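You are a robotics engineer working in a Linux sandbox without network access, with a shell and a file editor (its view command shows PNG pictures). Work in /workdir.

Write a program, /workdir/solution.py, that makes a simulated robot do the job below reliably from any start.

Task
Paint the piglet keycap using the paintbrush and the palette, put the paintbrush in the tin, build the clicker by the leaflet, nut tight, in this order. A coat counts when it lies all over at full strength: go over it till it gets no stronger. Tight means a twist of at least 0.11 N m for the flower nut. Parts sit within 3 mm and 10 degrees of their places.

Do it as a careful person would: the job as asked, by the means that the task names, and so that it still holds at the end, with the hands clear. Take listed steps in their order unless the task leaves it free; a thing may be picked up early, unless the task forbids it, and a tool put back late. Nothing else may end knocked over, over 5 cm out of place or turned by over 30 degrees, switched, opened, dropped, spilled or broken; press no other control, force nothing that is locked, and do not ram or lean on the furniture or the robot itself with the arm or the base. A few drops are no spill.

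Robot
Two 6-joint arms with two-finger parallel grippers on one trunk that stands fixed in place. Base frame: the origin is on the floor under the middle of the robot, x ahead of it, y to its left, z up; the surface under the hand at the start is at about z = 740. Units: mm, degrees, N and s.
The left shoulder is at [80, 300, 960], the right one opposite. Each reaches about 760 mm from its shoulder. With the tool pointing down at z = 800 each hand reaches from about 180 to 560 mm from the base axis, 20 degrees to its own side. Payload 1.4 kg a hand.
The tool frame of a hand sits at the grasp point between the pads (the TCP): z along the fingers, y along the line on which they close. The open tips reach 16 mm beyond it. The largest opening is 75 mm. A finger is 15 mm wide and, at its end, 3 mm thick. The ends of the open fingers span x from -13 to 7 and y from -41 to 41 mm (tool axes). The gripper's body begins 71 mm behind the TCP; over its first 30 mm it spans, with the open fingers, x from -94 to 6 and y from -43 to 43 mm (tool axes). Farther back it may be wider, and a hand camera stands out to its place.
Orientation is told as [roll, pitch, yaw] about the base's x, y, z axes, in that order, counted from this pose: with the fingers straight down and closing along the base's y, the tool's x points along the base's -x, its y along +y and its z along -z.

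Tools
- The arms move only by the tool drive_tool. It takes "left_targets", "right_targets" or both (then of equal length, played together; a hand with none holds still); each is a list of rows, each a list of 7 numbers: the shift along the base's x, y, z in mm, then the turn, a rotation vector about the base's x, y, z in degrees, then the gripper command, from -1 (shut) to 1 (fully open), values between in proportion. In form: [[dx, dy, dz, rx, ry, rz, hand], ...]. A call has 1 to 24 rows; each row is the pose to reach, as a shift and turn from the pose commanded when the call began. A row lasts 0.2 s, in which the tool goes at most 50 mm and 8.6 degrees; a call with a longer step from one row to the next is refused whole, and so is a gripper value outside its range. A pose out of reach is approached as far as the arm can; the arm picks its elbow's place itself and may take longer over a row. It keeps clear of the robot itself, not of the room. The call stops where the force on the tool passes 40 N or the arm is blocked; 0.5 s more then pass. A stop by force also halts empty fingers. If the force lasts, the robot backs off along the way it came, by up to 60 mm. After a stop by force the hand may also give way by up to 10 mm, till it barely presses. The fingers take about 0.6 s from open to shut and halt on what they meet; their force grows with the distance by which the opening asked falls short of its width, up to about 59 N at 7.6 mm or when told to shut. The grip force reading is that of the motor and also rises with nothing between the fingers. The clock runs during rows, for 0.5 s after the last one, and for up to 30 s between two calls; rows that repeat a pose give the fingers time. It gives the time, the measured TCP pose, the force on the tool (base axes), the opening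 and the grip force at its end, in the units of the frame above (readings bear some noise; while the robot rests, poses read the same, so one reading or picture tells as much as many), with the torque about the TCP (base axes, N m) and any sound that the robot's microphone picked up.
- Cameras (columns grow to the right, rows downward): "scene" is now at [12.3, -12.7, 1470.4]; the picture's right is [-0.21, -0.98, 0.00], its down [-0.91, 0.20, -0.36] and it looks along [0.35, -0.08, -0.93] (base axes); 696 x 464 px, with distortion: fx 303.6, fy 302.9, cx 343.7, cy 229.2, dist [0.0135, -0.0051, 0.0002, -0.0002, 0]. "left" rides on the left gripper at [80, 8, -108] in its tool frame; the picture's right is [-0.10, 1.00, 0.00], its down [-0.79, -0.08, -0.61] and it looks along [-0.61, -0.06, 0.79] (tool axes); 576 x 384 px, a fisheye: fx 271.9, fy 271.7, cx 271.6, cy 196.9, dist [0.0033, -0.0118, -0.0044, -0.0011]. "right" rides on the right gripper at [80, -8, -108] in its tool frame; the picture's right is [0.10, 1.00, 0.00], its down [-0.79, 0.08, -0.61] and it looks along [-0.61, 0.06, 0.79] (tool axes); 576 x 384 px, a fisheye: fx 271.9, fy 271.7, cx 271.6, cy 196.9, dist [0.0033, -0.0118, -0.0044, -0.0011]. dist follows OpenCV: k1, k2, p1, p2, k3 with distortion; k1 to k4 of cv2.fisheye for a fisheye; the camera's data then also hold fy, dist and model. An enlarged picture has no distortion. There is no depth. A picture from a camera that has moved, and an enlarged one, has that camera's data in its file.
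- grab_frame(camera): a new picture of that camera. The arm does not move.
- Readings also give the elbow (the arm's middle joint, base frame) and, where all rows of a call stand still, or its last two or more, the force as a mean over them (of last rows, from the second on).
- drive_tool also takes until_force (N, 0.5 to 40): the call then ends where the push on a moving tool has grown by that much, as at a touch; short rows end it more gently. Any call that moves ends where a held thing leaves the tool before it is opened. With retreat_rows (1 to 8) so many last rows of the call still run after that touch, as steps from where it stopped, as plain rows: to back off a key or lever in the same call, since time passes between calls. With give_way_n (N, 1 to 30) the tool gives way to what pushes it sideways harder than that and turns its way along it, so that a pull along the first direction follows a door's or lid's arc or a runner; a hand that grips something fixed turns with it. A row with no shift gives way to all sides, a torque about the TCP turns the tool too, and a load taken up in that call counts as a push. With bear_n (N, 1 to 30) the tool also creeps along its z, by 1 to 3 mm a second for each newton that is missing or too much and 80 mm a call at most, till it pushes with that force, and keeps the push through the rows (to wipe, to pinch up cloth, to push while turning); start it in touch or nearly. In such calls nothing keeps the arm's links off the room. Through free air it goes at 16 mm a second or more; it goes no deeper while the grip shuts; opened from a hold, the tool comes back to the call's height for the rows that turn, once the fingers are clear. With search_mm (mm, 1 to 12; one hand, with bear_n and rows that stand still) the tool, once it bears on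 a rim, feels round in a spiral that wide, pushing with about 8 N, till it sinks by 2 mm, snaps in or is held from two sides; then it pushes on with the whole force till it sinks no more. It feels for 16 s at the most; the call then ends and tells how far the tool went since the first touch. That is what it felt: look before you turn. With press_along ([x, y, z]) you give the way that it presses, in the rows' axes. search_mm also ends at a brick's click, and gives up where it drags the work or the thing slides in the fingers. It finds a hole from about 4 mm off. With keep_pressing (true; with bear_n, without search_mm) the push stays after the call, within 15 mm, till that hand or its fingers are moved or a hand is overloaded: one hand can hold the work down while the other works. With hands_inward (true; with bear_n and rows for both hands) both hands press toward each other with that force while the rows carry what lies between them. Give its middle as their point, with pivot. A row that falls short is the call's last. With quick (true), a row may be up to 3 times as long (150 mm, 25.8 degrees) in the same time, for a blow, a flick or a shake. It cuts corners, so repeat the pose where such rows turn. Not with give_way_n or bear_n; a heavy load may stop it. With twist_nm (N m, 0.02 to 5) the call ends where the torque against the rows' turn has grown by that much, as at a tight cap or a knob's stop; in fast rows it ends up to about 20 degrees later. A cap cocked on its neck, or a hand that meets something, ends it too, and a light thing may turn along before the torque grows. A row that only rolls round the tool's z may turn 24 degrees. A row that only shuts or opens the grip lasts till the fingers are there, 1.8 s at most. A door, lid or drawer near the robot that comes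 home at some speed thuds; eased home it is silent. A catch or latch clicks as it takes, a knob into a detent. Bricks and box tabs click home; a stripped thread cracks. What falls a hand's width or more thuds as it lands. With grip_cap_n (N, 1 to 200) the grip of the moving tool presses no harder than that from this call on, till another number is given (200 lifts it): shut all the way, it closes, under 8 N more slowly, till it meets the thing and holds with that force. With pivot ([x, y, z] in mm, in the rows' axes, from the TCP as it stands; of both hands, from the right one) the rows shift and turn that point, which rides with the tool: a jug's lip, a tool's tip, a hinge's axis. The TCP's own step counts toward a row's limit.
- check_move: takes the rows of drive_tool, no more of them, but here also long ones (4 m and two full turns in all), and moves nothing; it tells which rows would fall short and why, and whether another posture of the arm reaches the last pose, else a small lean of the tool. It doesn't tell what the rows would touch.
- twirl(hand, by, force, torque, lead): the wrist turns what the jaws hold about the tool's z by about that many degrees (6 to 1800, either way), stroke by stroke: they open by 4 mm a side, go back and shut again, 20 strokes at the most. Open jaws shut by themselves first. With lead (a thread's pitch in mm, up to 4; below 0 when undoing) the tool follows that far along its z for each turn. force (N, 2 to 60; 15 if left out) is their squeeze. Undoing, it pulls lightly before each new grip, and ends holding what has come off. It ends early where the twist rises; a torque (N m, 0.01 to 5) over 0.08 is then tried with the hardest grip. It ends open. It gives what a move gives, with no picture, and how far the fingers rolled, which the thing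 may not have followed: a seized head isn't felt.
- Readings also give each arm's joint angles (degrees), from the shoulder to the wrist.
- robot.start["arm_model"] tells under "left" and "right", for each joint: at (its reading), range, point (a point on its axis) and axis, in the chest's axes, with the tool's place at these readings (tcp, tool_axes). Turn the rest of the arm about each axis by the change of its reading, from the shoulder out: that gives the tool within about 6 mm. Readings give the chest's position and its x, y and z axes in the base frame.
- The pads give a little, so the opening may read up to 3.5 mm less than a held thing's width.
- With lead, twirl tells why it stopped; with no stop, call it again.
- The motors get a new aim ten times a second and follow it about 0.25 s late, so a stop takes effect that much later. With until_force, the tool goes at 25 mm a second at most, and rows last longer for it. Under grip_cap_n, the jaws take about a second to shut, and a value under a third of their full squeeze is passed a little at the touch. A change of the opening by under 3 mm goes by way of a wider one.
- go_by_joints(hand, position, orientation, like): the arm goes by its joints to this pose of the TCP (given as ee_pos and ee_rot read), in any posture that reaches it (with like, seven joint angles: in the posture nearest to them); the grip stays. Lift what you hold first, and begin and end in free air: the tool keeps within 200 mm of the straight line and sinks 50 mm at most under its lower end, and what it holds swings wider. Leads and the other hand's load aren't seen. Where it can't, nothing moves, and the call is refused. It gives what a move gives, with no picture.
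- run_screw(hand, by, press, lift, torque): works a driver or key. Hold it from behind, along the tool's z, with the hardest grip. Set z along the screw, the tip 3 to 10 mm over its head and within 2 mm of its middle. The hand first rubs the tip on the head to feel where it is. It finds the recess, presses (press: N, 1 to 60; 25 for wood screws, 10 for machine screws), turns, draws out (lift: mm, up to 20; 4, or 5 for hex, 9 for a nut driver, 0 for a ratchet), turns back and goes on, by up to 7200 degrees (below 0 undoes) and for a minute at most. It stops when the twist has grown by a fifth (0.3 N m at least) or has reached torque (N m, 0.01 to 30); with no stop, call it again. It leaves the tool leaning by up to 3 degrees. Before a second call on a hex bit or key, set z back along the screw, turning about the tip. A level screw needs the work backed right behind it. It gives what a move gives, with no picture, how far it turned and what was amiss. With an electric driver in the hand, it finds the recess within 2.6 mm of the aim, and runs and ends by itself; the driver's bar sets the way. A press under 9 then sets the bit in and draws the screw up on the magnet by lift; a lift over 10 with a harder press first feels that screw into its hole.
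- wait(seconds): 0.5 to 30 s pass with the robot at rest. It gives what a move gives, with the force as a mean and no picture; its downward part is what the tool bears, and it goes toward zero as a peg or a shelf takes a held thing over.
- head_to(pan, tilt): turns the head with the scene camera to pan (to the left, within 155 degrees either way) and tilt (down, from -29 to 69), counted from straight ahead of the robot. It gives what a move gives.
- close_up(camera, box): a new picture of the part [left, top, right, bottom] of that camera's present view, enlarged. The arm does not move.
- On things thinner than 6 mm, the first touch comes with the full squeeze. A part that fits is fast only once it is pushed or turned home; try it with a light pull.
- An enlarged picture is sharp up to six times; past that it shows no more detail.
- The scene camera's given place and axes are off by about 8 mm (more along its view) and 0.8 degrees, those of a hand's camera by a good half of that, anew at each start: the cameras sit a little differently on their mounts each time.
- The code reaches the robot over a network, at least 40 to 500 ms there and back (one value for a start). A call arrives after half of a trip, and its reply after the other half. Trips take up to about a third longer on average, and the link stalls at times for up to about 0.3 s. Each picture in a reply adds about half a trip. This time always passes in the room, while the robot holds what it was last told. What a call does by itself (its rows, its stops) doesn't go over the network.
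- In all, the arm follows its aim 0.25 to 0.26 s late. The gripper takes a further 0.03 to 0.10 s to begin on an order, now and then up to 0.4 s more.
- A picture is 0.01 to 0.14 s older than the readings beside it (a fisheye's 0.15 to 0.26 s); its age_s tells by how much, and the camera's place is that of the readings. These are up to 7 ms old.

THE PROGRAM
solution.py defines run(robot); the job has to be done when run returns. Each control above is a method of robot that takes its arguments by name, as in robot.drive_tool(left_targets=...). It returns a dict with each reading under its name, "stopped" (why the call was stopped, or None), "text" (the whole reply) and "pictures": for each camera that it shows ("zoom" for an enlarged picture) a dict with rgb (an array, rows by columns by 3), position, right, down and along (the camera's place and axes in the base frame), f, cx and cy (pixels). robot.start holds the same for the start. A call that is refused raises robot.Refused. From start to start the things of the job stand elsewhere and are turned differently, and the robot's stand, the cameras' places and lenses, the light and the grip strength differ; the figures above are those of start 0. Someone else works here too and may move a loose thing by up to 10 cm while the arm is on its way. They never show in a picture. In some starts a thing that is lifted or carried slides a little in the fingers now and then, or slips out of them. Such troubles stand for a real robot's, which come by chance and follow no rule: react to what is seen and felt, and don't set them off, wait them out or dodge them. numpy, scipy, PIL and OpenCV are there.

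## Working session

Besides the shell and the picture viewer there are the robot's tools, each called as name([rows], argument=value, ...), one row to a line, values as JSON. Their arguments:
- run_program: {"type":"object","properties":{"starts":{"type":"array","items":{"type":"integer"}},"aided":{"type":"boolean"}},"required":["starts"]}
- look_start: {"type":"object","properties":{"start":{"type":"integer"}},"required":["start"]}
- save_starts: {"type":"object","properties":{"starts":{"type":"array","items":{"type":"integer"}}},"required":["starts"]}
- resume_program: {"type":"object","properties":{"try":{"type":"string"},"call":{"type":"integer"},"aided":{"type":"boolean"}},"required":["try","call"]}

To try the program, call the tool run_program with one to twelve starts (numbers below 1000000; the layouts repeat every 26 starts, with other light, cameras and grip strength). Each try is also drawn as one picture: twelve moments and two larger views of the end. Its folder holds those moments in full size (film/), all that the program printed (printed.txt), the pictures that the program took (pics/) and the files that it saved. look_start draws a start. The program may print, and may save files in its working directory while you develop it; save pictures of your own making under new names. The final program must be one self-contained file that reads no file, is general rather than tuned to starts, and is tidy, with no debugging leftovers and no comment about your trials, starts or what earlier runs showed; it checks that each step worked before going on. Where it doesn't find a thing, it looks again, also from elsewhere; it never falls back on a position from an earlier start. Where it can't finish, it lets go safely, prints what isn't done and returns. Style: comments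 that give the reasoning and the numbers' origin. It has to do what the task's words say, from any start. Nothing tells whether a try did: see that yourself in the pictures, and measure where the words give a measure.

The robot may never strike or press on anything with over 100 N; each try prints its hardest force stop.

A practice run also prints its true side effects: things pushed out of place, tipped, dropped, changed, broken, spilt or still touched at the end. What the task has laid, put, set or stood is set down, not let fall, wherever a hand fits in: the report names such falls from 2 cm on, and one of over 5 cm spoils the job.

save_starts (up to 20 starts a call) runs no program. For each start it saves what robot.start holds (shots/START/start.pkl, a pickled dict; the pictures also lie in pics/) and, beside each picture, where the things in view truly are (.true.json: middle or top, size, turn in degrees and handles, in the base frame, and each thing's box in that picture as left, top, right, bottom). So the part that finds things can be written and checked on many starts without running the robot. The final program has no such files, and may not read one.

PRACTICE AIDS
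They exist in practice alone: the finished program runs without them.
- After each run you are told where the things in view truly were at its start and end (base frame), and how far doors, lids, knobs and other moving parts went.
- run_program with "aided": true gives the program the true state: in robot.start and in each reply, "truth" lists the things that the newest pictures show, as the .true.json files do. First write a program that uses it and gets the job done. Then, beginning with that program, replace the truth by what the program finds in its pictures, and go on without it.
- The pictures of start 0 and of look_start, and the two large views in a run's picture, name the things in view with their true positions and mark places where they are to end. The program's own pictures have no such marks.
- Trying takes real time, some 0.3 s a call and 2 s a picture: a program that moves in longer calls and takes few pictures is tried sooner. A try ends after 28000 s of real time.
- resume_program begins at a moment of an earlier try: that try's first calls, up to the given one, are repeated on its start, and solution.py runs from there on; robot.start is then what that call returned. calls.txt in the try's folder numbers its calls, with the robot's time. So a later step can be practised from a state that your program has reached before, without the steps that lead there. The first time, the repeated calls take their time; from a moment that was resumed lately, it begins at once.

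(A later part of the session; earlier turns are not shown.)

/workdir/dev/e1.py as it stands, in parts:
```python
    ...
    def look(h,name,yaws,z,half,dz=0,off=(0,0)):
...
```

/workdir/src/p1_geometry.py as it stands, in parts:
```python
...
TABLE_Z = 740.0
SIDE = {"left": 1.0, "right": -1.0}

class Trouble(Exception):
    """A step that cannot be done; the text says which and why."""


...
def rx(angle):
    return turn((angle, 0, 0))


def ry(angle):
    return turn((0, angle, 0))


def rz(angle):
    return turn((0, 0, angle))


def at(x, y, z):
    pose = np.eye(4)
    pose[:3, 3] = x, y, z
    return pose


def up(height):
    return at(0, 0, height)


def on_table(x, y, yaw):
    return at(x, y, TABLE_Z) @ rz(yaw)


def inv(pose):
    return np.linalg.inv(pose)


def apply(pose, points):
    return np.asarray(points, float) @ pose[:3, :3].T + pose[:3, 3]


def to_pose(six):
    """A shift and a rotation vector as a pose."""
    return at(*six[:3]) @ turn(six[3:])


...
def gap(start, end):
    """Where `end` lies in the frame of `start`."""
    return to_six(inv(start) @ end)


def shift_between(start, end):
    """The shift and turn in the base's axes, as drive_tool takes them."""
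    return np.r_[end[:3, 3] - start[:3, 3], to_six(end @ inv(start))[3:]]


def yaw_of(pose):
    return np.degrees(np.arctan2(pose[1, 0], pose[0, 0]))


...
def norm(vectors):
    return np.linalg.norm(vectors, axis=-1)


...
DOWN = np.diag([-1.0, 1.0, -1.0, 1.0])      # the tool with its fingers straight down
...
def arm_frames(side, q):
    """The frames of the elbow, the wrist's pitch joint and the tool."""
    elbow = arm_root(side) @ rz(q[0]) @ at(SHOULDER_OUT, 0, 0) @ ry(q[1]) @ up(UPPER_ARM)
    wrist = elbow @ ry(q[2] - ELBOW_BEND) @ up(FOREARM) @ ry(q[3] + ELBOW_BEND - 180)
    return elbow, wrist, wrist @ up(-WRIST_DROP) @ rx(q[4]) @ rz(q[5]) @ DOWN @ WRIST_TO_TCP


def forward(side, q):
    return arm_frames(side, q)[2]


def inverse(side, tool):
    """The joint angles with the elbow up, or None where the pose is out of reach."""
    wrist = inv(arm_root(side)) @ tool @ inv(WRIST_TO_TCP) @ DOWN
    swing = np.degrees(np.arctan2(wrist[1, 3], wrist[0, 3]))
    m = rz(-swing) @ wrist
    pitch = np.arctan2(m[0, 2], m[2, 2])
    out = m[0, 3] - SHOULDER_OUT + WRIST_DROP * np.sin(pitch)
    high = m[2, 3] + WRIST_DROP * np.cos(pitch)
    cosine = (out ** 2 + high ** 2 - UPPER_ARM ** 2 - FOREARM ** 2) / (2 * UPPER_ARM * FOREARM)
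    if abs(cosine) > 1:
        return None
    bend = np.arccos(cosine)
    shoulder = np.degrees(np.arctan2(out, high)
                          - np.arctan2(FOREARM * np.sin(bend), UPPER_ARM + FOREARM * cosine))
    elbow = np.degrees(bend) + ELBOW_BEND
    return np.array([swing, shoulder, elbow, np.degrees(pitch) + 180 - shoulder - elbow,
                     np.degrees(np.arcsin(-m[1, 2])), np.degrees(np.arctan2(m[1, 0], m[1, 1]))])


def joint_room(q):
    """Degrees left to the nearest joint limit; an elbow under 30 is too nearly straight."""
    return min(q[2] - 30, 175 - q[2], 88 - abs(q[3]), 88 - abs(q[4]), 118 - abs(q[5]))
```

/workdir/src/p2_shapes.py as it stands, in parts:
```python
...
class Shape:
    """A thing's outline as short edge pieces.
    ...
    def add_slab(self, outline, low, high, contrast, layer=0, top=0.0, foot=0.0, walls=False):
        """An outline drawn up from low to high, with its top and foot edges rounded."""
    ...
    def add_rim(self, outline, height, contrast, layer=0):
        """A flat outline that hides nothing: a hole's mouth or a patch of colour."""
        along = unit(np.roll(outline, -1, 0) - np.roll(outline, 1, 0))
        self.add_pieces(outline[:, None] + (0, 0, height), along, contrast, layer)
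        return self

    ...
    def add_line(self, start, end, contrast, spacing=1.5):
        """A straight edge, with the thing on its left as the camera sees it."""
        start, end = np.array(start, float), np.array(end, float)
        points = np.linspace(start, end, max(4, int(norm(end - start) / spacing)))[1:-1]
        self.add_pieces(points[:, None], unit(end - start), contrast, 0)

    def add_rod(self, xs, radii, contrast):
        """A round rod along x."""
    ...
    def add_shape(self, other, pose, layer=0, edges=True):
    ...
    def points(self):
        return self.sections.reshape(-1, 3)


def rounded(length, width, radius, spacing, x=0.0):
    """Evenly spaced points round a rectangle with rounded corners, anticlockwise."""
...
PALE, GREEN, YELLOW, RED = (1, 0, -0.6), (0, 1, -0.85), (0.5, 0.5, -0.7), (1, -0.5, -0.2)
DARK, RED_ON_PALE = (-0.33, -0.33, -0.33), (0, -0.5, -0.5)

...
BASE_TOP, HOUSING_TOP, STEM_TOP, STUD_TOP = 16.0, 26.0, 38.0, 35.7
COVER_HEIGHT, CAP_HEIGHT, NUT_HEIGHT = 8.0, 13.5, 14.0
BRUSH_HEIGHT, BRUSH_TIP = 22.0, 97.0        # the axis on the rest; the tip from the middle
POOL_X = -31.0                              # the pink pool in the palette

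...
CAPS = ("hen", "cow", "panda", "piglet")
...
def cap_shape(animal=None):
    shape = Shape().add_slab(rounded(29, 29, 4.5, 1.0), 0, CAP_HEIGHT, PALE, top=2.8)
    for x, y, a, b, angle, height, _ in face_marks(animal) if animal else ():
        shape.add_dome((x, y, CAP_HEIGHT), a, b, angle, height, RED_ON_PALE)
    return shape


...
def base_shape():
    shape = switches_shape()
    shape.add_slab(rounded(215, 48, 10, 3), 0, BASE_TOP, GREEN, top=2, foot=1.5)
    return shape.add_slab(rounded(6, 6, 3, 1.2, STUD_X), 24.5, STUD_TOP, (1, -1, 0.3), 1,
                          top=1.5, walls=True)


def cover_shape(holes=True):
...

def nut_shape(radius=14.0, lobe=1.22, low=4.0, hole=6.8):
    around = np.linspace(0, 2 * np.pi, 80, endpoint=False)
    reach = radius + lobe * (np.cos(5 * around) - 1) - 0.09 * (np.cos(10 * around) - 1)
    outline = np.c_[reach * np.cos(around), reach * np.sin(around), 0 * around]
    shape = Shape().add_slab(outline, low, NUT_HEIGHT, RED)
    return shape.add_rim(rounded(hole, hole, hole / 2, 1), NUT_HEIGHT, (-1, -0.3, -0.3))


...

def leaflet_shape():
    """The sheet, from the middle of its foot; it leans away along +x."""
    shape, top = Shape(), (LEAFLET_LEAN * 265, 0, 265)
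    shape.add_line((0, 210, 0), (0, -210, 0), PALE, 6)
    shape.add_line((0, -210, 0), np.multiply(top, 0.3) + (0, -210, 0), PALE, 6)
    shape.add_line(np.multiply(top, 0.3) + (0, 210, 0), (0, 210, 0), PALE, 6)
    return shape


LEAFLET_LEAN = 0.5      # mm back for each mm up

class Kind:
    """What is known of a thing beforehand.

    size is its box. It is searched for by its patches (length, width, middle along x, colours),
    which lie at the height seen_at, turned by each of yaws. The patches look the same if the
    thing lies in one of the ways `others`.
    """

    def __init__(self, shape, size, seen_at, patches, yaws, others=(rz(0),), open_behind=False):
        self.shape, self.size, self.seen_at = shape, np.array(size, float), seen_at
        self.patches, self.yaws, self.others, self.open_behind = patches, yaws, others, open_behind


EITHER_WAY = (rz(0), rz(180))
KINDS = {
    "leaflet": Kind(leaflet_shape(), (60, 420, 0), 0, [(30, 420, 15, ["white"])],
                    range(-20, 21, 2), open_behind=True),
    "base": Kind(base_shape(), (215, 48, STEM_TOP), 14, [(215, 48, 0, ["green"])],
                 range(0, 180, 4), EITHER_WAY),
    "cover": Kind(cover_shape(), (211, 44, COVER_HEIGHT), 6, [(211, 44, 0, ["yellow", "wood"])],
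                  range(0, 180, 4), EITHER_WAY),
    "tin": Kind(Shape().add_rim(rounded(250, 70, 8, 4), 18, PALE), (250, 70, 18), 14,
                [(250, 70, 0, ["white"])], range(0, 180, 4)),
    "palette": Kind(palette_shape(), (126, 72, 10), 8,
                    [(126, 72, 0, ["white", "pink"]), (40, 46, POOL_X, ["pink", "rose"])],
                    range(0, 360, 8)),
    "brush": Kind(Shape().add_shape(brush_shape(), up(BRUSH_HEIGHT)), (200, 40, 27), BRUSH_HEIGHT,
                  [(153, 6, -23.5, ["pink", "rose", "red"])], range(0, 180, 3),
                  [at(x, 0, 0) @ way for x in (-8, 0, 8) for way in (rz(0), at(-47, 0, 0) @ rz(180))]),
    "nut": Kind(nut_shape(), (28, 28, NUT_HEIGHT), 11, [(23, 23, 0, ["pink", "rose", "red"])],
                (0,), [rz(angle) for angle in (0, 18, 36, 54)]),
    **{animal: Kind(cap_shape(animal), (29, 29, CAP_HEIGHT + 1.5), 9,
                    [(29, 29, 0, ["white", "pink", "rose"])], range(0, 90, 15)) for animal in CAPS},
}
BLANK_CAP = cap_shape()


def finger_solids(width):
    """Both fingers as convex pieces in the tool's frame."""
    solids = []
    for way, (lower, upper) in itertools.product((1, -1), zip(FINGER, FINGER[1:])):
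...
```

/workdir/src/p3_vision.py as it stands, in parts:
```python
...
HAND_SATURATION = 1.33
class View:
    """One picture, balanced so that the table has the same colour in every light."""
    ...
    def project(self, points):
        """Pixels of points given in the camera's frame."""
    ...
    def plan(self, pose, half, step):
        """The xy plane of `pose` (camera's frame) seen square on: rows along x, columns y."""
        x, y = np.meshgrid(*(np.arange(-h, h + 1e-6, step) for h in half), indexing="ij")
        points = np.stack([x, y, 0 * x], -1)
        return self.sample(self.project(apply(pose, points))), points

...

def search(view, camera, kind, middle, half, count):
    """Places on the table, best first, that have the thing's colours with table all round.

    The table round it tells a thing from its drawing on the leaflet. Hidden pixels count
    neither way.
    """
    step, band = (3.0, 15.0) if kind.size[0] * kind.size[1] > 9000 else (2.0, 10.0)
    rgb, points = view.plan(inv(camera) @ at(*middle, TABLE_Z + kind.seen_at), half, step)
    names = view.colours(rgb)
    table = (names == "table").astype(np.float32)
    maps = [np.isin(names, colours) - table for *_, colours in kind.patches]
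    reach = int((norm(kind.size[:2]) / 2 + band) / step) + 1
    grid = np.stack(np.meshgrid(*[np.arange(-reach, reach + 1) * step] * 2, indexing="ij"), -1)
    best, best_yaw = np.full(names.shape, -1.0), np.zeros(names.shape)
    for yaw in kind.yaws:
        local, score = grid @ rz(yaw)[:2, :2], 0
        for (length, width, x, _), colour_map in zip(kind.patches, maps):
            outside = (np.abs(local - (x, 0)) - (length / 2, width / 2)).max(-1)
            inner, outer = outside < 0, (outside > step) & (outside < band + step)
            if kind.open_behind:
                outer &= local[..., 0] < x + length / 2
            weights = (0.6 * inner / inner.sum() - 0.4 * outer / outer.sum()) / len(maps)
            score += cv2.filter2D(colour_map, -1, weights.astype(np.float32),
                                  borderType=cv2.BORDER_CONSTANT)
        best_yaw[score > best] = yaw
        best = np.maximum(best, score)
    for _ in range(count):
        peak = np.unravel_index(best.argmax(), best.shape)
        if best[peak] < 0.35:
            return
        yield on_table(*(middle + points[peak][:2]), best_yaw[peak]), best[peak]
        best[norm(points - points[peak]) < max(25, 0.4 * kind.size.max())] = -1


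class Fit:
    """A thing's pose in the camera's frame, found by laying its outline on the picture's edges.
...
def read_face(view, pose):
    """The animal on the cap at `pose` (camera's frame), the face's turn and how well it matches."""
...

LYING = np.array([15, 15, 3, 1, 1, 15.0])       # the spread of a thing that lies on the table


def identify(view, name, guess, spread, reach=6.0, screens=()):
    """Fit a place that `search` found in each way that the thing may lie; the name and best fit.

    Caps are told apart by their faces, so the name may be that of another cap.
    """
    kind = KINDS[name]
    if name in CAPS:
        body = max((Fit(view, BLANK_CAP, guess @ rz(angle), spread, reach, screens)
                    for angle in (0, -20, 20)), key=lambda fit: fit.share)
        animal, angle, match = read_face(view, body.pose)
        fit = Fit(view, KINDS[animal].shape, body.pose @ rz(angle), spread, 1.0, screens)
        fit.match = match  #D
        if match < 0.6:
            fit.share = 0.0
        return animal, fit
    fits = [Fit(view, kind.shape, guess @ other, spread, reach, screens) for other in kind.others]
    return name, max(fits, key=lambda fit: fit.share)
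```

View /workdir/view/a.png

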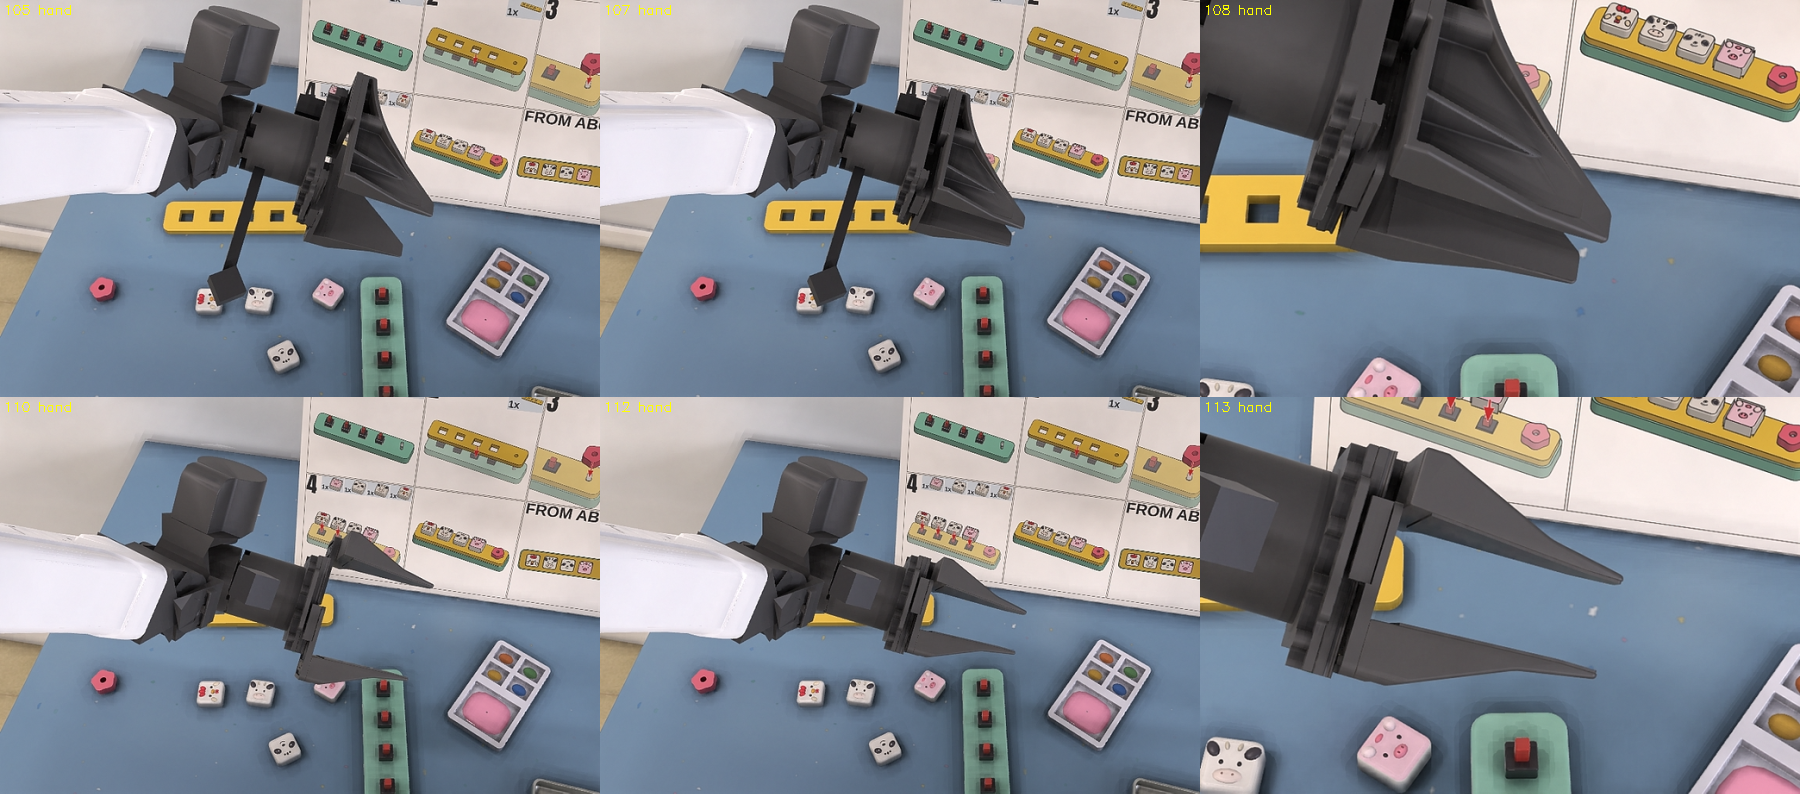

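```bash
cd /workdir; python3 - <<'E'
s=open('src/p2_shapes.py').read()
a=s.index('def nut_shape'); b=s.index('def leaflet_shape')
s=s[:a]+'''def nut_shape():
    """Five lobes, one of them along +x, on a narrow collar that is hidden from above."""
    around = np.linspace(0, 2 * np.pi, 80, endpoint=False)
    reach = 12.88 + 0.92 * np.cos(5 * around)
    outline = np.c_[reach * np.cos(around), reach * np.sin(around), 0 * around]
    shape = Shape().add_slab(outline, 3.6, NUT_HEIGHT, RED, top=0.4, foot=0.4)
    return shape.add_rim(rounded(6.86, 6.86, 3.43, 1), NUT_HEIGHT, (-1, -0.3, -0.3))


def brush_shape():
    """The red handle and the ferrule, the tip toward +x."""
    shape = Shape()
    shape.add_rod((-100, -75, -50, -25, 0, 25, 53), (2.5, 3.2, 3.7, 4.0, 4.3, 4.4, 4.3), HANDLE)
    shape.add_rod((53, 83), (4.3, 3.0), PALE)
    shape.add_line((53, -3, 3), (53, 3, 3), HANDLE, 0.6)
    shape.add_line((-100, 2, 0), (-100, -2, 0), HANDLE, 0.6)
    return Shape().add_shape(shape, up(BRUSH_RADIUS))


def palette_shape():
    shape = Shape().add_slab(rounded(126, 72, 6, 3), 0, 10, PALE, top=1)
    return shape.add_rim(rounded(44, 52, 16.5, 3, POOL_X), 4, (1, -1, 0))


'''+s[b:]
s=s.replace("DARK, RED_ON_PALE = (-0.33, -0.33, -0.33), (0, -0.5, -0.5)","DARK, RED_ON_PALE, HANDLE = (-0.33, -0.33, -0.33), (0, -0.5, -0.5), (1, -0.7, -0.3)")
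s=s.replace("BRUSH_HEIGHT, BRUSH_TIP = 22.0, 97.0        # the axis on the rest; the tip from the middle\nPOOL_X = -31.0  ","BRUSH_RADIUS, BRUSH_TIP = 4.4, 97.0         # the tip from the middle\nPOOL_X = -30.5  ")
a=s.index('class Kind'); 
s=s[:a]+'''class Kind:
    """What is known of a thing beforehand.

    size is its box. It is searched for by its patches (length, width, middle along x, colours),
    turned by each of yaws; they look the same if the thing lies in one of the ways `others`.
    The thing itself looks the same after a turn by `period`. Its underside lies at one of the
    heights `lifts` over the table.
    """

    def __init__(self, shape, size, patches, yaws, others=(rz(0),), period=360, lifts=(0.0,)):
        self.shape, self.size, self.patches, self.yaws = shape, np.array(size, float), patches, yaws
        self.others, self.period, self.lifts = others, period, lifts

    def corners(self):
        return np.array(list(itertools.product((-0.5, 0.5), (-0.5, 0.5), (0, 1)))) * self.size


EITHER_WAY = (rz(0), rz(180))
REDS = ["pink", "rose", "red"]
KINDS = {
    "base": Kind(base_shape(), (215, 48, STEM_TOP), [(215, 48, 0, ["green"])], range(0, 180, 4),
                 EITHER_WAY),
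    "cover": Kind(cover_shape(), (211, 44, COVER_HEIGHT), [(211, 44, 0, ["yellow", "wood"])],
                  range(0, 180, 4), EITHER_WAY),
    "leaflet": Kind(leaflet_shape(), (60, 420, 0), [(30, 420, 15, ["white"])], range(-20, 21, 2)),
    "tin": Kind(Shape().add_rim(rounded(250, 70, 8.4, 4), 18, PALE), (250, 70, 18),
                [(250, 70, 0, ["white"])], range(0, 180, 4), period=180),
    "palette": Kind(palette_shape(), (126, 72, 10),
                    [(126, 72, 0, ["white", "pink"]), (40, 46, POOL_X, REDS)], range(0, 360, 8)),
    # The brush lies on its rest, in the tin or on the table.
    "brush": Kind(brush_shape(), (200, 9, 9), [(153, 6, -23.5, REDS)], range(0, 180, 3),
                  [at(x, 0, 0) @ way for x in (-8, 0, 8) for way in (rz(0), rz(180) @ at(47, 0, 0))],
                  lifts=(17.6, 0.0)),
    "nut": Kind(nut_shape(), (27.6, 27.6, NUT_HEIGHT), [(23, 23, 0, REDS)], (0,),
                [rz(angle) for angle in (0, 18, 36, 54)], period=72),
    **{animal: Kind(cap_shape(animal), (29, 29, CAP_HEIGHT + 1.5),
                    [(29, 29, 0, ["white", "pink", "rose"])], range(0, 90, 15)) for animal in CAPS},
}
BLANK_CAP = cap_shape()

# Cross-sections of a finger from its tip back: z, the rear edge's x and the thickness. The edge
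# on the camera's side runs straight.
FINGER = [(15.6, -5.0, 3.0), (-11.0, -27.0, 7.7), (-40.4, -72.0, 20.0), (-66.0, -90.0, 26.0)]
FINGER_FRONT = 6.3


def finger_solids(width):
    """Both fingers as convex pieces in the tool's frame."""
    return [np.array([(x, way * (width / 2 + y), z) for z, rear, thick in sections
                      for x in (FINGER_FRONT, rear) for y in (0, thick)])
            for way in (1, -1) for sections in zip(FINGER, FINGER[1:])]


def fingers_shape(width):
    """The edges that outline the open fingers in the hand's own camera."""
    shape = Shape()
    for way in (1, -1):
        inner = [(rear, way * width / 2, z) for z, rear, _ in FINGER[1::-1]]
        outer = [(FINGER_FRONT, way * (width / 2 + thick), z) for z, _, thick in FINGER[:3]]
        path = (inner + [(FINGER_FRONT, way * width / 2, FINGER[0][0])] + outer)[::-way]
        for start, end in zip(path, path[1:]):
            shape.add_line(start, end, DARK, norm(np.subtract(start, end)) / 12)
    return shape

'''
open('src/p2_shapes.py','w').write(s)
s=open('src/p3_vision.py').read()
s=s.replace("def search(view, camera, kind, middle, half, count):","def search(view, camera, kind, middle, half, count, lift=0.0):")
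s=s.replace("    rgb, points = view.plan(inv(camera) @ at(*middle, TABLE_Z + kind.seen_at), half, step)","    height = lift + min(0.7 * kind.size[2], 16)\n    rgb, points = view.plan(inv(camera) @ at(*middle, TABLE_Z + height), half, step)")
s=s.replace("            if kind.open_behind:\n                outer &= local[..., 0] < x + length / 2\n","            if not kind.size[2]:\n                outer &= local[..., 0] < x + length / 2     # the leaflet goes on behind its foot\n")
s=s.replace("        yield on_table(*(middle + points[peak][:2]), best_yaw[peak]), best[peak]","        yield up(lift) @ on_table(*(middle + points[peak][:2]), best_yaw[peak])")
s=s.replace("LYING = np.array([15, 15, 3, 1, 1, 15.0])       # the spread of a thing that lies on the table\n\n\n","")
s=s.replace("def identify(view, name, guess, spread, reach=6.0, screens=()):","def identify(view, name, kind, guess, spread, reach, screens):").replace("    kind = KINDS[name]\n    if name in CAPS:","    if name in CAPS:")
open('src/p3_vision.py','w').write(s)
s=open('src/p1_geometry.py').read()
s=s.replace('''class Trouble(Exception):
    """A step that cannot be done; the text says which and why."""
''','''class Trouble(Exception):
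    """Something went wrong in a step, which may be tried again; the text says what."""
''')
s=s.replace('''    """The joint angles with the elbow up, or None where the pose is out of reach."""''','''    """The joint angles with the elbow up; out of reach, the arm is stretched."""''')
s=s.replace('''    if abs(cosine) > 1:
        return None
''','''    cosine = min(1.0, max(-1.0, cosine))
''')
open('src/p1_geometry.py','w').write(s)
E
cat > src/p4_senses.py <<'E'

# ---------------------------------------------------------------------------------------------
# Where everything is. The motors' readings and the cameras' mounts are off by some degrees and
# millimetres, so these errors are estimated together with the things' places from every look.
# ---------------------------------------------------------------------------------------------

class Estimate:
    """An iterated Kalman filter over named groups of numbers."""

    def __init__(self):
        self.slots, self.mean, self.covariance = {}, np.zeros(0), np.zeros((0, 0))

    def __getitem__(self, key):
        return self.mean[self.slots[key]]

    def start(self, key, value, spread):
        if key not in self.slots:
            self.slots[key] = len(self.mean) + np.arange(len(spread))
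            self.mean = np.pad(self.mean, (0, len(spread)))
            self.covariance = np.pad(self.covariance, (0, len(spread)))
        self.loosen(key, spread, keep=0.0)
        self.mean[self.slots[key]] = value

    def loosen(self, key, spread, keep=1.0):
        slots = self.slots[key]
        self.mean[slots] *= keep
        self.covariance[slots] *= keep
        self.covariance[:, slots] *= keep
        self.covariance[slots, slots] += np.square(spread)

    def slope(self, function, keys):
        value = function()
        slope = np.zeros((len(value), len(self.mean)))
        for slot in np.concatenate([self.slots[key] for key in keys]):
            self.mean[slot] += 0.01
            slope[:, slot] = (function() - value) / 0.01
            self.mean[slot] -= 0.01
        return value, slope

    def doubt(self, function, keys):
        """The function's value and its covariance."""
        value, slope = self.slope(function, keys)
        return value, slope @ self.covariance @ slope.T

    def update(self, miss, keys, noise):
        """Take in a measurement; miss() tells by how much the estimate disagrees with it."""
        before = self.mean.copy()
        for _ in range(3):
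            value, slope = self.slope(miss, keys)
            spread = slope @ self.covariance
            gain = np.linalg.solve(spread @ slope.T + noise, spread).T
            self.mean = before - gain @ (value + slope @ (before - self.mean))
        self.covariance = self.covariance - gain @ spread
        self.covariance = (self.covariance + self.covariance.T) / 2


SAG = np.array([0.12, 0.2, 0.2, 0.25, 0.2, 0.25])   # the joints' error that changes with posture
SAG_RANGE = 35.0                                    # degrees of travel over which it does so
TABLE_MIDDLE, TABLE_HALF = np.array([450.0, 0.0]), (340, 620)       # all that the arms can reach


class Senses:
    """The robot's readings and pictures, and what follows from them."""

    def __init__(self, robot):
        self.robot, self.reading = robot, robot.start
        self.kinds = dict(KINDS)
        self.lifts = {}         # the things that lie about, with their height over the table
        self.loads = {}         # hand: the thing in it and its pose in that hand's camera
        self.lenses = {eye: View(picture) for eye, picture in robot.start["pictures"].items()}
        self.mounts = {side: inv(self.read(side)) @ self.lenses[side].given for side in SIDE}
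        self.scene_given = self.lenses["scene"].given
        self.last_posture = {}
        self.state = Estimate()
        self.state.start("scene", 0, (8, 8, 18, 0.8, 0.8, 0.8))
        for side in SIDE:
            self.state.start((side, "offsets"), 0, np.full(6, 2.0))
            self.state.start((side, "sag"), 0, SAG)
            self.state.start((side, "mount"), 0, (3, 3, 8, 0.4, 0.4, 0.4))
            self.last_posture[side] = inverse(side, self.read(side))

    def call(self, control, **arguments):
        self.reading = getattr(self.robot, control)(**arguments)
        return self.reading

    def read(self, side):
        """The tool's pose by the motors."""
        roll, pitch, yaw = self.reading[side + "_ee_rot"]
        return at(*self.reading[side + "_ee_pos"]) @ rz(yaw) @ ry(pitch) @ rx(roll) @ DOWN

    def width(self, side):
        return self.reading[side + "_grip_width"]

    def joint_error(self, side):
        return self.state[side, "offsets"] + self.state[side, "sag"]

    def joints(self, side, read=None):
        return inverse(side, self.read(side) if read is None else read) + self.joint_error(side)

    def tool(self, side, read=None):
        """The tool's true pose."""
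        return forward(side, self.joints(side, read))

    def mount(self, side):
        return self.mounts[side] @ to_pose(self.state[side, "mount"])

    def camera(self, eye, view=None):
        """The camera's true pose, now or when it took `view`."""
        if eye == "scene":
            return self.scene_given @ to_pose(self.state["scene"])
        read = None if view is None else view.given @ inv(self.mounts[eye])
        return self.tool(eye, read) @ self.mount(eye)

    def errors(self, eye):
        return ["scene"] if eye == "scene" else [(eye, "offsets"), (eye, "sag"), (eye, "mount")]

    def place(self, name):
        return up(self.lifts[name]) @ on_table(*self.state[name])

    def note_place(self, name, pose, lift=0.0):
        """Start a thing's estimate anew, so loosely that the next look decides."""
        self.lifts[name] = lift
        self.state.start(name, (pose[0, 3], pose[1, 3], yaw_of(pose)), (40, 40, 20))

    def hold(self, side):
        """The held thing's pose in the tool's frame."""
        return self.mount(side) @ self.loads[side][1]

    def picture(self, eye, points=None, margin=8.0):
        """A picture enlarged on points in the camera's frame, or a whole one."""
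        lens, saturation = self.lenses[eye], 1.0 if eye == "scene" else HAND_SATURATION
        if points is not None:
            pixels = lens.project(points)
            low, high = pixels.min(0), pixels.max(0)
            aspect = np.array([1.5 if eye == "scene" else 1.0, 1.0])
            side = ((high - low + 2 * margin * lens.f / norm(points).min()) / aspect).max()
            size = aspect * max(side, lens.size[0] / 6 / aspect[0])     # sharp up to six times
            if size[1] < 0.7 * lens.size[1]:
                low = np.clip((low + high - size) / 2, 0, lens.size - size)
                reply = self.robot.close_up(camera=eye, box=[*map(float, np.r_[low, low + size])])
                return View(reply["pictures"]["zoom"], saturation)
        return View(self.robot.grab_frame(camera=eye)["pictures"][eye], saturation)

    def screens(self, eye, with_load=True):
        """The fingers and their load, which hide things from the hand's camera."""
        if eye == "scene":
            return []
        screens = [apply(inv(self.mount(eye)), solid) for solid in finger_solids(self.width(eye))]
        if with_load and eye in self.loads:
            name, pose = self.loads[eye]
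            screens.append(apply(pose, self.kinds[name].shape.points()))
        return screens

    def find_fingers(self, side):
        """Fix the hand's camera to its open fingers."""
        shape, tips = fingers_shape(self.width(side)), (FINGER_FRONT, 0, FINGER[0][0])
        guess = inv(self.mount(side))
        view = self.picture(side, apply(guess, shape.points()), 10)
        fit = max((Fit(view, shape, guess @ at(x, y, 0), (8, 8, 8, 0.3, 0.3, 0.3), 5)
                   for x in (-6, 0, 6) for y in (-5, 0, 5)), key=lambda fit: fit.share)
        self.log("fingers", side, fit.share, gap(inv(guess), inv(fit.pose)), fit=fit)  #D
        if fit.share < 0.55:
            return False
        self.state.update(lambda: apply(inv(self.mount(side)), tips) - apply(fit.pose, tips),
                          [(side, "mount")], np.diag([0.15, 0.3, 0.5]) ** 2)
        return True

    def allow_for_travel(self, eye):
        """What earlier looks told of the joints' sag fades as the arm moves away."""
        if eye != "scene":
            posture = inverse(eye, self.read(eye))
            keep = 0.98 * np.exp(-0.5 * (norm(posture - self.last_posture[eye]) / SAG_RANGE) ** 2)
            self.state.loosen((eye, "sag"), SAG * np.sqrt(1 - keep ** 2), keep)
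            self.last_posture[eye] = posture

    def expect(self, eye, name):
        """A thing's pose in the camera's frame, and how far off that may be."""
        guess = inv(self.camera(eye)) @ self.place(name)
        _, covariance = self.state.doubt(lambda: gap(self.camera(eye) @ guess, self.place(name)),
                                         self.errors(eye) + [name])
        return guess, np.sqrt(np.diag(covariance))

    def take_in(self, eye, name, fit):
        """Add a sighting to the estimate, unless the thing does not lie flat on the table."""
        keys, period = self.errors(eye) + [name], self.kinds[name].period
        seen = self.camera(eye, fit.view) @ fit.pose
        spin = (self.state[name][2] - yaw_of(seen)) / period
        pose = fit.pose @ rz(period * round(spin))
        noise = fit.covariance + np.diag([0.1, 0.1, 0.25, 0.15, 0.15, 0.1]) ** 2
        if name == "brush":
            noise[3, 3] += 100          # a round rod does not show its roll

        def miss():
            return gap(self.camera(eye, fit.view) @ pose, self.place(name))

        def surprise():
            value, covariance = self.state.doubt(miss, keys)
            return value @ np.linalg.solve(covariance + noise, value)

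        self.log("see", eye, name, f"share {fit.share:.2f} seen {fit.seen:.2f} chi {surprise():.0f}", miss(), np.sqrt(np.diag(noise)), fit=fit, sight=(eye, name, pose, noise))  #D
        if surprise() > 25:         # beyond chance for six numbers: the thing has been moved
            self.note_place(name, self.camera(eye, fit.view) @ pose, self.lifts[name])
            if surprise() > 60:
                return False
        self.state.update(miss, keys, noise)
        return True

    def look_at(self, eye, name):
        """Look at a thing where it is thought to be; whether it is there."""
        kind = self.kinds[name]
        self.allow_for_travel(eye)
        self.state.loosen(name, (0.4, 0.4, 0.3))
        guess, spread = self.expect(eye, name)
        reach = np.clip(2.5 * spread[:3].max(), 3, 6)
        view = self.picture(eye, apply(guess, kind.corners()), 6 + 2 * min(spread[:3].max(), 12))
        guess = inv(self.camera(eye, view)) @ self.place(name)
        fit = Fit(view, kind.shape, guess, 3 * spread + (2, 2, 1, 0.5, 0.5, 3), reach,
                  self.screens(eye))
        if fit.share >= 0.6 and fit.count >= 30:
            if name not in CAPS or read_face(view, fit.pose)[:2] == (name, 0):
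                return self.take_in(eye, name, fit)
        self.log("not there", eye, name, fit.share, fit.count, spread, fit=fit)  #D
        return False

    def look_for(self, eye, names, middle=TABLE_MIDDLE, half=TABLE_HALF, wide=None):
        """Search a part of the table for a thing, or for several caps; those not found."""
        missing, kind = list(names), self.kinds[names[0]]
        wide = wide or self.picture(eye)
        self.allow_for_travel(eye)
        for lift in kind.lifts:
            for place in search(wide, self.camera(eye, wide), kind, middle, half,
                                4 + 3 * len(names), lift):
                if any(self.covers(other, place) for other in self.lifts if other not in missing
                       and self.kinds[other].size.max() > 100 and missing != ["brush"]):
                    continue
                guess = inv(self.camera(eye)) @ place
                _, covariance = self.state.doubt(lambda: gap(self.camera(eye) @ guess, place),
                                                 self.errors(eye))
                spread = 2 * np.sqrt(np.diag(covariance)) + (15, 15, 2, 0.5, 0.5, 15)
                view = self.picture(eye, apply(guess, kind.corners()), 25)
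                name, fit = identify(view, names[0], kind, guess, spread,
                                     8 if kind.size.max() > 100 else 5, self.screens(eye))
                self.log("candidate", eye, names[0], name, place[:2, 3], f"{fit.share:.2f} {fit.count}", fit=fit)  #D
                if name in missing and fit.share >= 0.5 and fit.count >= 30:
                    self.note_place(name, self.camera(eye, view) @ fit.pose, lift)
                    if self.take_in(eye, name, fit):
                        missing.remove(name)
                if not missing:
                    return []
        return missing

    def covers(self, name, pose):
        """Whether a place lies within a thing's footprint, or behind the leaflet's foot."""
        x, y, _ = apply(inv(self.place(name)), pose[:3, 3])
        if name == "leaflet":
            return x > 0 and abs(y) < 230
        length, width, _ = self.kinds[name].size
        return abs(x) < length / 2 and abs(y) < width / 2

E
cat > src/p5_motion.py <<'E'

# ---------------------------------------------------------------------------------------------
# Moving the arms clear of things
# ---------------------------------------------------------------------------------------------

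# The hand as balls (x, y, z, radius in the tool's frame): the gripper's round body, its motor and
# the wrist about the roll axis, then the camera and its stalk.
HAND_BALLS = np.array(
    [(-44 + 34 * np.cos(a), 34 * np.sin(a), -78, 18) for a in np.radians(range(0, 360, 45))]
    + [(-44, 0, -118, 36), (-44, 0, -170, 42), (80, 0, -108, 24), (35, 0, -112, 14)])
# The plate that carries the shoulders (middle, half size), as the scene camera shows its edge.
PLATE = (at(0, 0, 860), np.array([155.0, 450.0, 45.0]))
OPEN, SHUT = 75.0, 0.0


def finger_balls(width):
    balls = []
    for z in (15.6, 9, 2, -6, -16, -28, -40, -53, -66):
        rear, thick = (np.interp(-z, [-row[0] for row in FINGER], [row[k] for row in FINGER])
                       for k in (1, 2))
        balls += [(x, way * (width + thick) / 2, z - min(thick / 2, 1.5), thick / 2)
                  for x in np.linspace(rear, FINGER_FRONT, 3) for way in (1, -1)]
    return np.array(balls)


def box_distances(box, balls):
    """How far each ball is from a box; below nil inside it."""
    pose, half = box
    beyond = np.abs((balls[:, :3] - pose[:3, 3]) @ pose[:3, :3]) - half
    return norm(np.maximum(beyond, 0)) + np.minimum(beyond.max(1), 0) - balls[:, 3]


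def arm_balls(side, q, hand):
    """The forearm, the wrist and the balls `hand`, in the base frame."""
    elbow, wrist, tool = arm_frames(side, q)
    links = np.vstack([np.linspace(elbow[:3, 3], wrist[:3, 3], 5), apply(wrist, (50, 0, -74))])
    return np.vstack([np.c_[links, np.full(6, 45)], np.c_[apply(tool, hand[:, :3]), hand[:, 3]]])


class Room:
    """What an arm must keep clear of, with a given opening and load."""

    def __init__(self, side, width, boxes, other_arm, load=None):
        self.side, self.boxes, self.other_arm = side, boxes, other_arm
        self.hand = np.vstack([HAND_BALLS, finger_balls(width)])
        if load is not None:
            self.hand = np.vstack([self.hand, np.c_[load, np.zeros(len(load))]])

    def clearance(self, q):
        balls = arm_balls(self.side, q, self.hand)
        least = min(box_distances(box, balls).min() for box in self.boxes)
        if self.other_arm is not None:
            apart = norm(balls[:, None, :3] - self.other_arm[:, :3])
            least = min(least, (apart - balls[:, 3:] - self.other_arm[:, 3]).min() - 15)
        return least

    def ease(self, *tools):
        """How well the arm can take up all these poses, in mm or degrees to spare."""
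        postures = [inverse(self.side, tool) for tool in tools]
        least = min(joint_room(q) for q in postures) - 3        # the readings are off by this
        if least < 0:
            return least
        return min(least, *(self.clearance(q) for q in postures))


class Arms(Senses):
    """Moves by the true poses that Senses gives."""

    def __init__(self, robot):
        super().__init__(robot)
        self.openings = {side: OPEN for side in SIDE}
        self.fixed_boxes = [PLATE]

    def box(self, name, pose=None):
        pose = self.place(name) if pose is None else pose
        if name == "leaflet":       # with 12 mm to spare, since it is light and tips easily
            lean = np.degrees(np.arctan(LEAFLET_LEAN))
            return pose @ ry(lean) @ at(50, 0, 148), np.array([62.0, 222.0, 160.0])
        size = self.kinds[name].size
        return pose @ up(size[2] / 2), size / 2

    def load_points(self, name, hold):
        """Points on the edges of a held thing's box, in the tool's frame."""
        length, width, height = self.kinds[name].size
        xs = np.linspace(-length / 2, length / 2, int(length / 20) + 2)
        return apply(hold, list(itertools.product(xs, (-width / 2, width / 2), (0, height))))

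    def room(self, side, width=None, ignore=(), load=None, alone=False, table=False):
        """load: a thing and its pose in the tool's frame. alone: the other arm will make way."""
        boxes = self.fixed_boxes + [self.box(name) for name in self.lifts if name not in ignore]
        if table:
            boxes.append((up(TABLE_Z - 500), np.array([2000.0, 2000.0, 500.0])))
        other = other_side(side)
        other_arm = None if alone else arm_balls(other, self.joints(other), np.vstack(
            [HAND_BALLS, finger_balls(self.width(other))[::5]]))
        return Room(side, self.width(side) if width is None else width, boxes, other_arm,
                    None if load is None else self.load_points(*load))

    def drive(self, side, shifts, **options):
        """Play rows; a stop that was not asked for is trouble."""
        grip = 2 * self.openings[side] / OPEN - 1
        rows = [[*map(float, shift), float(grip)] for shift in shifts]
        stopped = self.call("drive_tool", **{side + "_targets": rows}, **options)["stopped"]
        if side in self.loads and self.width(side) < self.held_width(side) - 4:
            self.lose(side)
        if stopped and not options:
            raise Trouble(f"the {side} arm was stopped: {stopped}")
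        return stopped

    def held_width(self, side):
        return self.grip_widths[side]

    def lose(self, side):
        name, _ = self.loads[side]
        self.note_place(name, self.camera(side) @ self.loads.pop(side)[1])
        self.lost.add(name)
        raise Trouble(f"the {name} slipped out of the {side} hand")

    def open_to(self, side, width):
        if width != self.openings[side]:
            self.openings[side] = min(width, OPEN)
            self.drive(side, np.zeros((2, 6)))

    def shift_to(self, side, tool):
        """The row that brings the tool to a true pose."""
        aim = forward(side, inverse(side, tool) - self.joint_error(side))
        return shift_between(self.read(side), aim)

    def shift(self, side, shift, step=20.0, rest=2, **options):
        """Go in a straight line, `step` mm a row, and rest for the arm to catch up."""
        count = int(np.clip(max(norm(shift[:3]) / step, norm(shift[3:]) / 6) + 1, 1, 24 - rest))
        shares = np.minimum(np.arange(1, count + rest + 1) / count, 1)
        return self.drive(side, shares[:, None] * shift, **options)

    def move(self, side, tool, step=20.0, **options):
        return self.shift(side, self.shift_to(side, tool), step, **options)

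    def settle(self, side, tool, within=1.0, degrees=0.6, tries=5):
        """Correct until the readings agree. The joints stick and slip by a millimetre or so,
        so small corrections are made only in part."""
        for _ in range(tries):
            shift = self.shift_to(side, tool)
            if norm(shift[:3]) < within and norm(shift[3:]) < degrees:
                return True
            self.shift(side, shift * (1.0 if norm(shift[:3]) > 2.5 else 0.7), 8.0)
        return False

    def route(self, side, goal, room):
        """Postures from here to the goal: as low as leaves 15 mm, drawn in if need be."""
        start, best = self.tool(side), None
        ends = [inverse(side, start), inverse(side, goal)]
        for inward, rise in itertools.product((0, 70, 150), (0, 15, 30, 50, 80, 130)):
            height = min(start[2, 3], goal[2, 3]) + rise
            corners = []
            for end, q in zip((start, goal), ends):
                back = apply(rz(q[0]), (-inward, 0, max(0, height - end[2, 3])))
                corners.append(inverse(side, at(*back) @ end))
            if min(map(joint_room, corners)) < min(0, *map(joint_room, ends)):
                continue
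            legs = [self.leg(side, a, b) for a, b in
                    zip([ends[0], *corners], [*corners, ends[1]])]
            # The first and last legs need be no freer than their ends are.
            wanted = [min(15, room.clearance(ends[0]) - 1), 15, min(15, room.clearance(ends[1]) - 1)]
            spare = min(room.clearance(q) - need for leg, need in zip(legs, wanted)
                        for q in np.linspace(leg[0], leg[-1], 2 * len(leg)))
            if best is None or spare > best[0]:
                best = spare, legs
            if spare >= 0:
                break
        self.log("route", side, inward, rise, best and best[0])  #D
        if best is None or best[0] < -9:
            raise Trouble(f"the {side} arm has no free way")
        # Each leg begins with its corner once more, so that the trailing arm does not cut it.
        return [q for leg in best[1] if np.abs(leg[0] - leg[-1]).max() > 0.01 for q in leg]

    @staticmethod
    def leg(side, start, end):
        """Even steps in the joints, within a row's 50 mm and 8.6 degrees."""
        tools = [forward(side, q) for q in np.linspace(start, end, 9)]
        steps = np.array([shift_between(a, b) for a, b in zip(tools, tools[1:])])
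        count = int(8 * max(norm(steps[:, :3]).max() / 35, norm(steps[:, 3:]).max() / 7)) + 1
        return np.linspace(start, end, count + 1)

    def travel(self, side, goal, ignore=()):
        load = (self.loads[side][0], self.hold(side)) if side in self.loads else None
        postures = self.route(side, goal, self.room(side, None, ignore, load, table=True))
        aims = [forward(side, q - self.joint_error(side)) for q in postures + postures[-1:]]
        start = self.read(side)
        for first in range(1, len(aims), 22):
            rows = aims[first:first + 22]
            self.drive(side, [shift_between(start, aim) for aim in rows])
            start = rows[-1]

    def park(self, side):
        """Swung out to its side, where it hides nothing and leaves the other arm free."""
        goal = at(290, 530 * SIDE[side], 930) @ rz(45 * SIDE[side]) @ DOWN
        if norm(self.shift_to(side, goal)[:3]) > 40:
            self.travel(side, goal)


def other_side(side):
    return "left" if side == "right" else "right"

E
```

```text
(no output)
```

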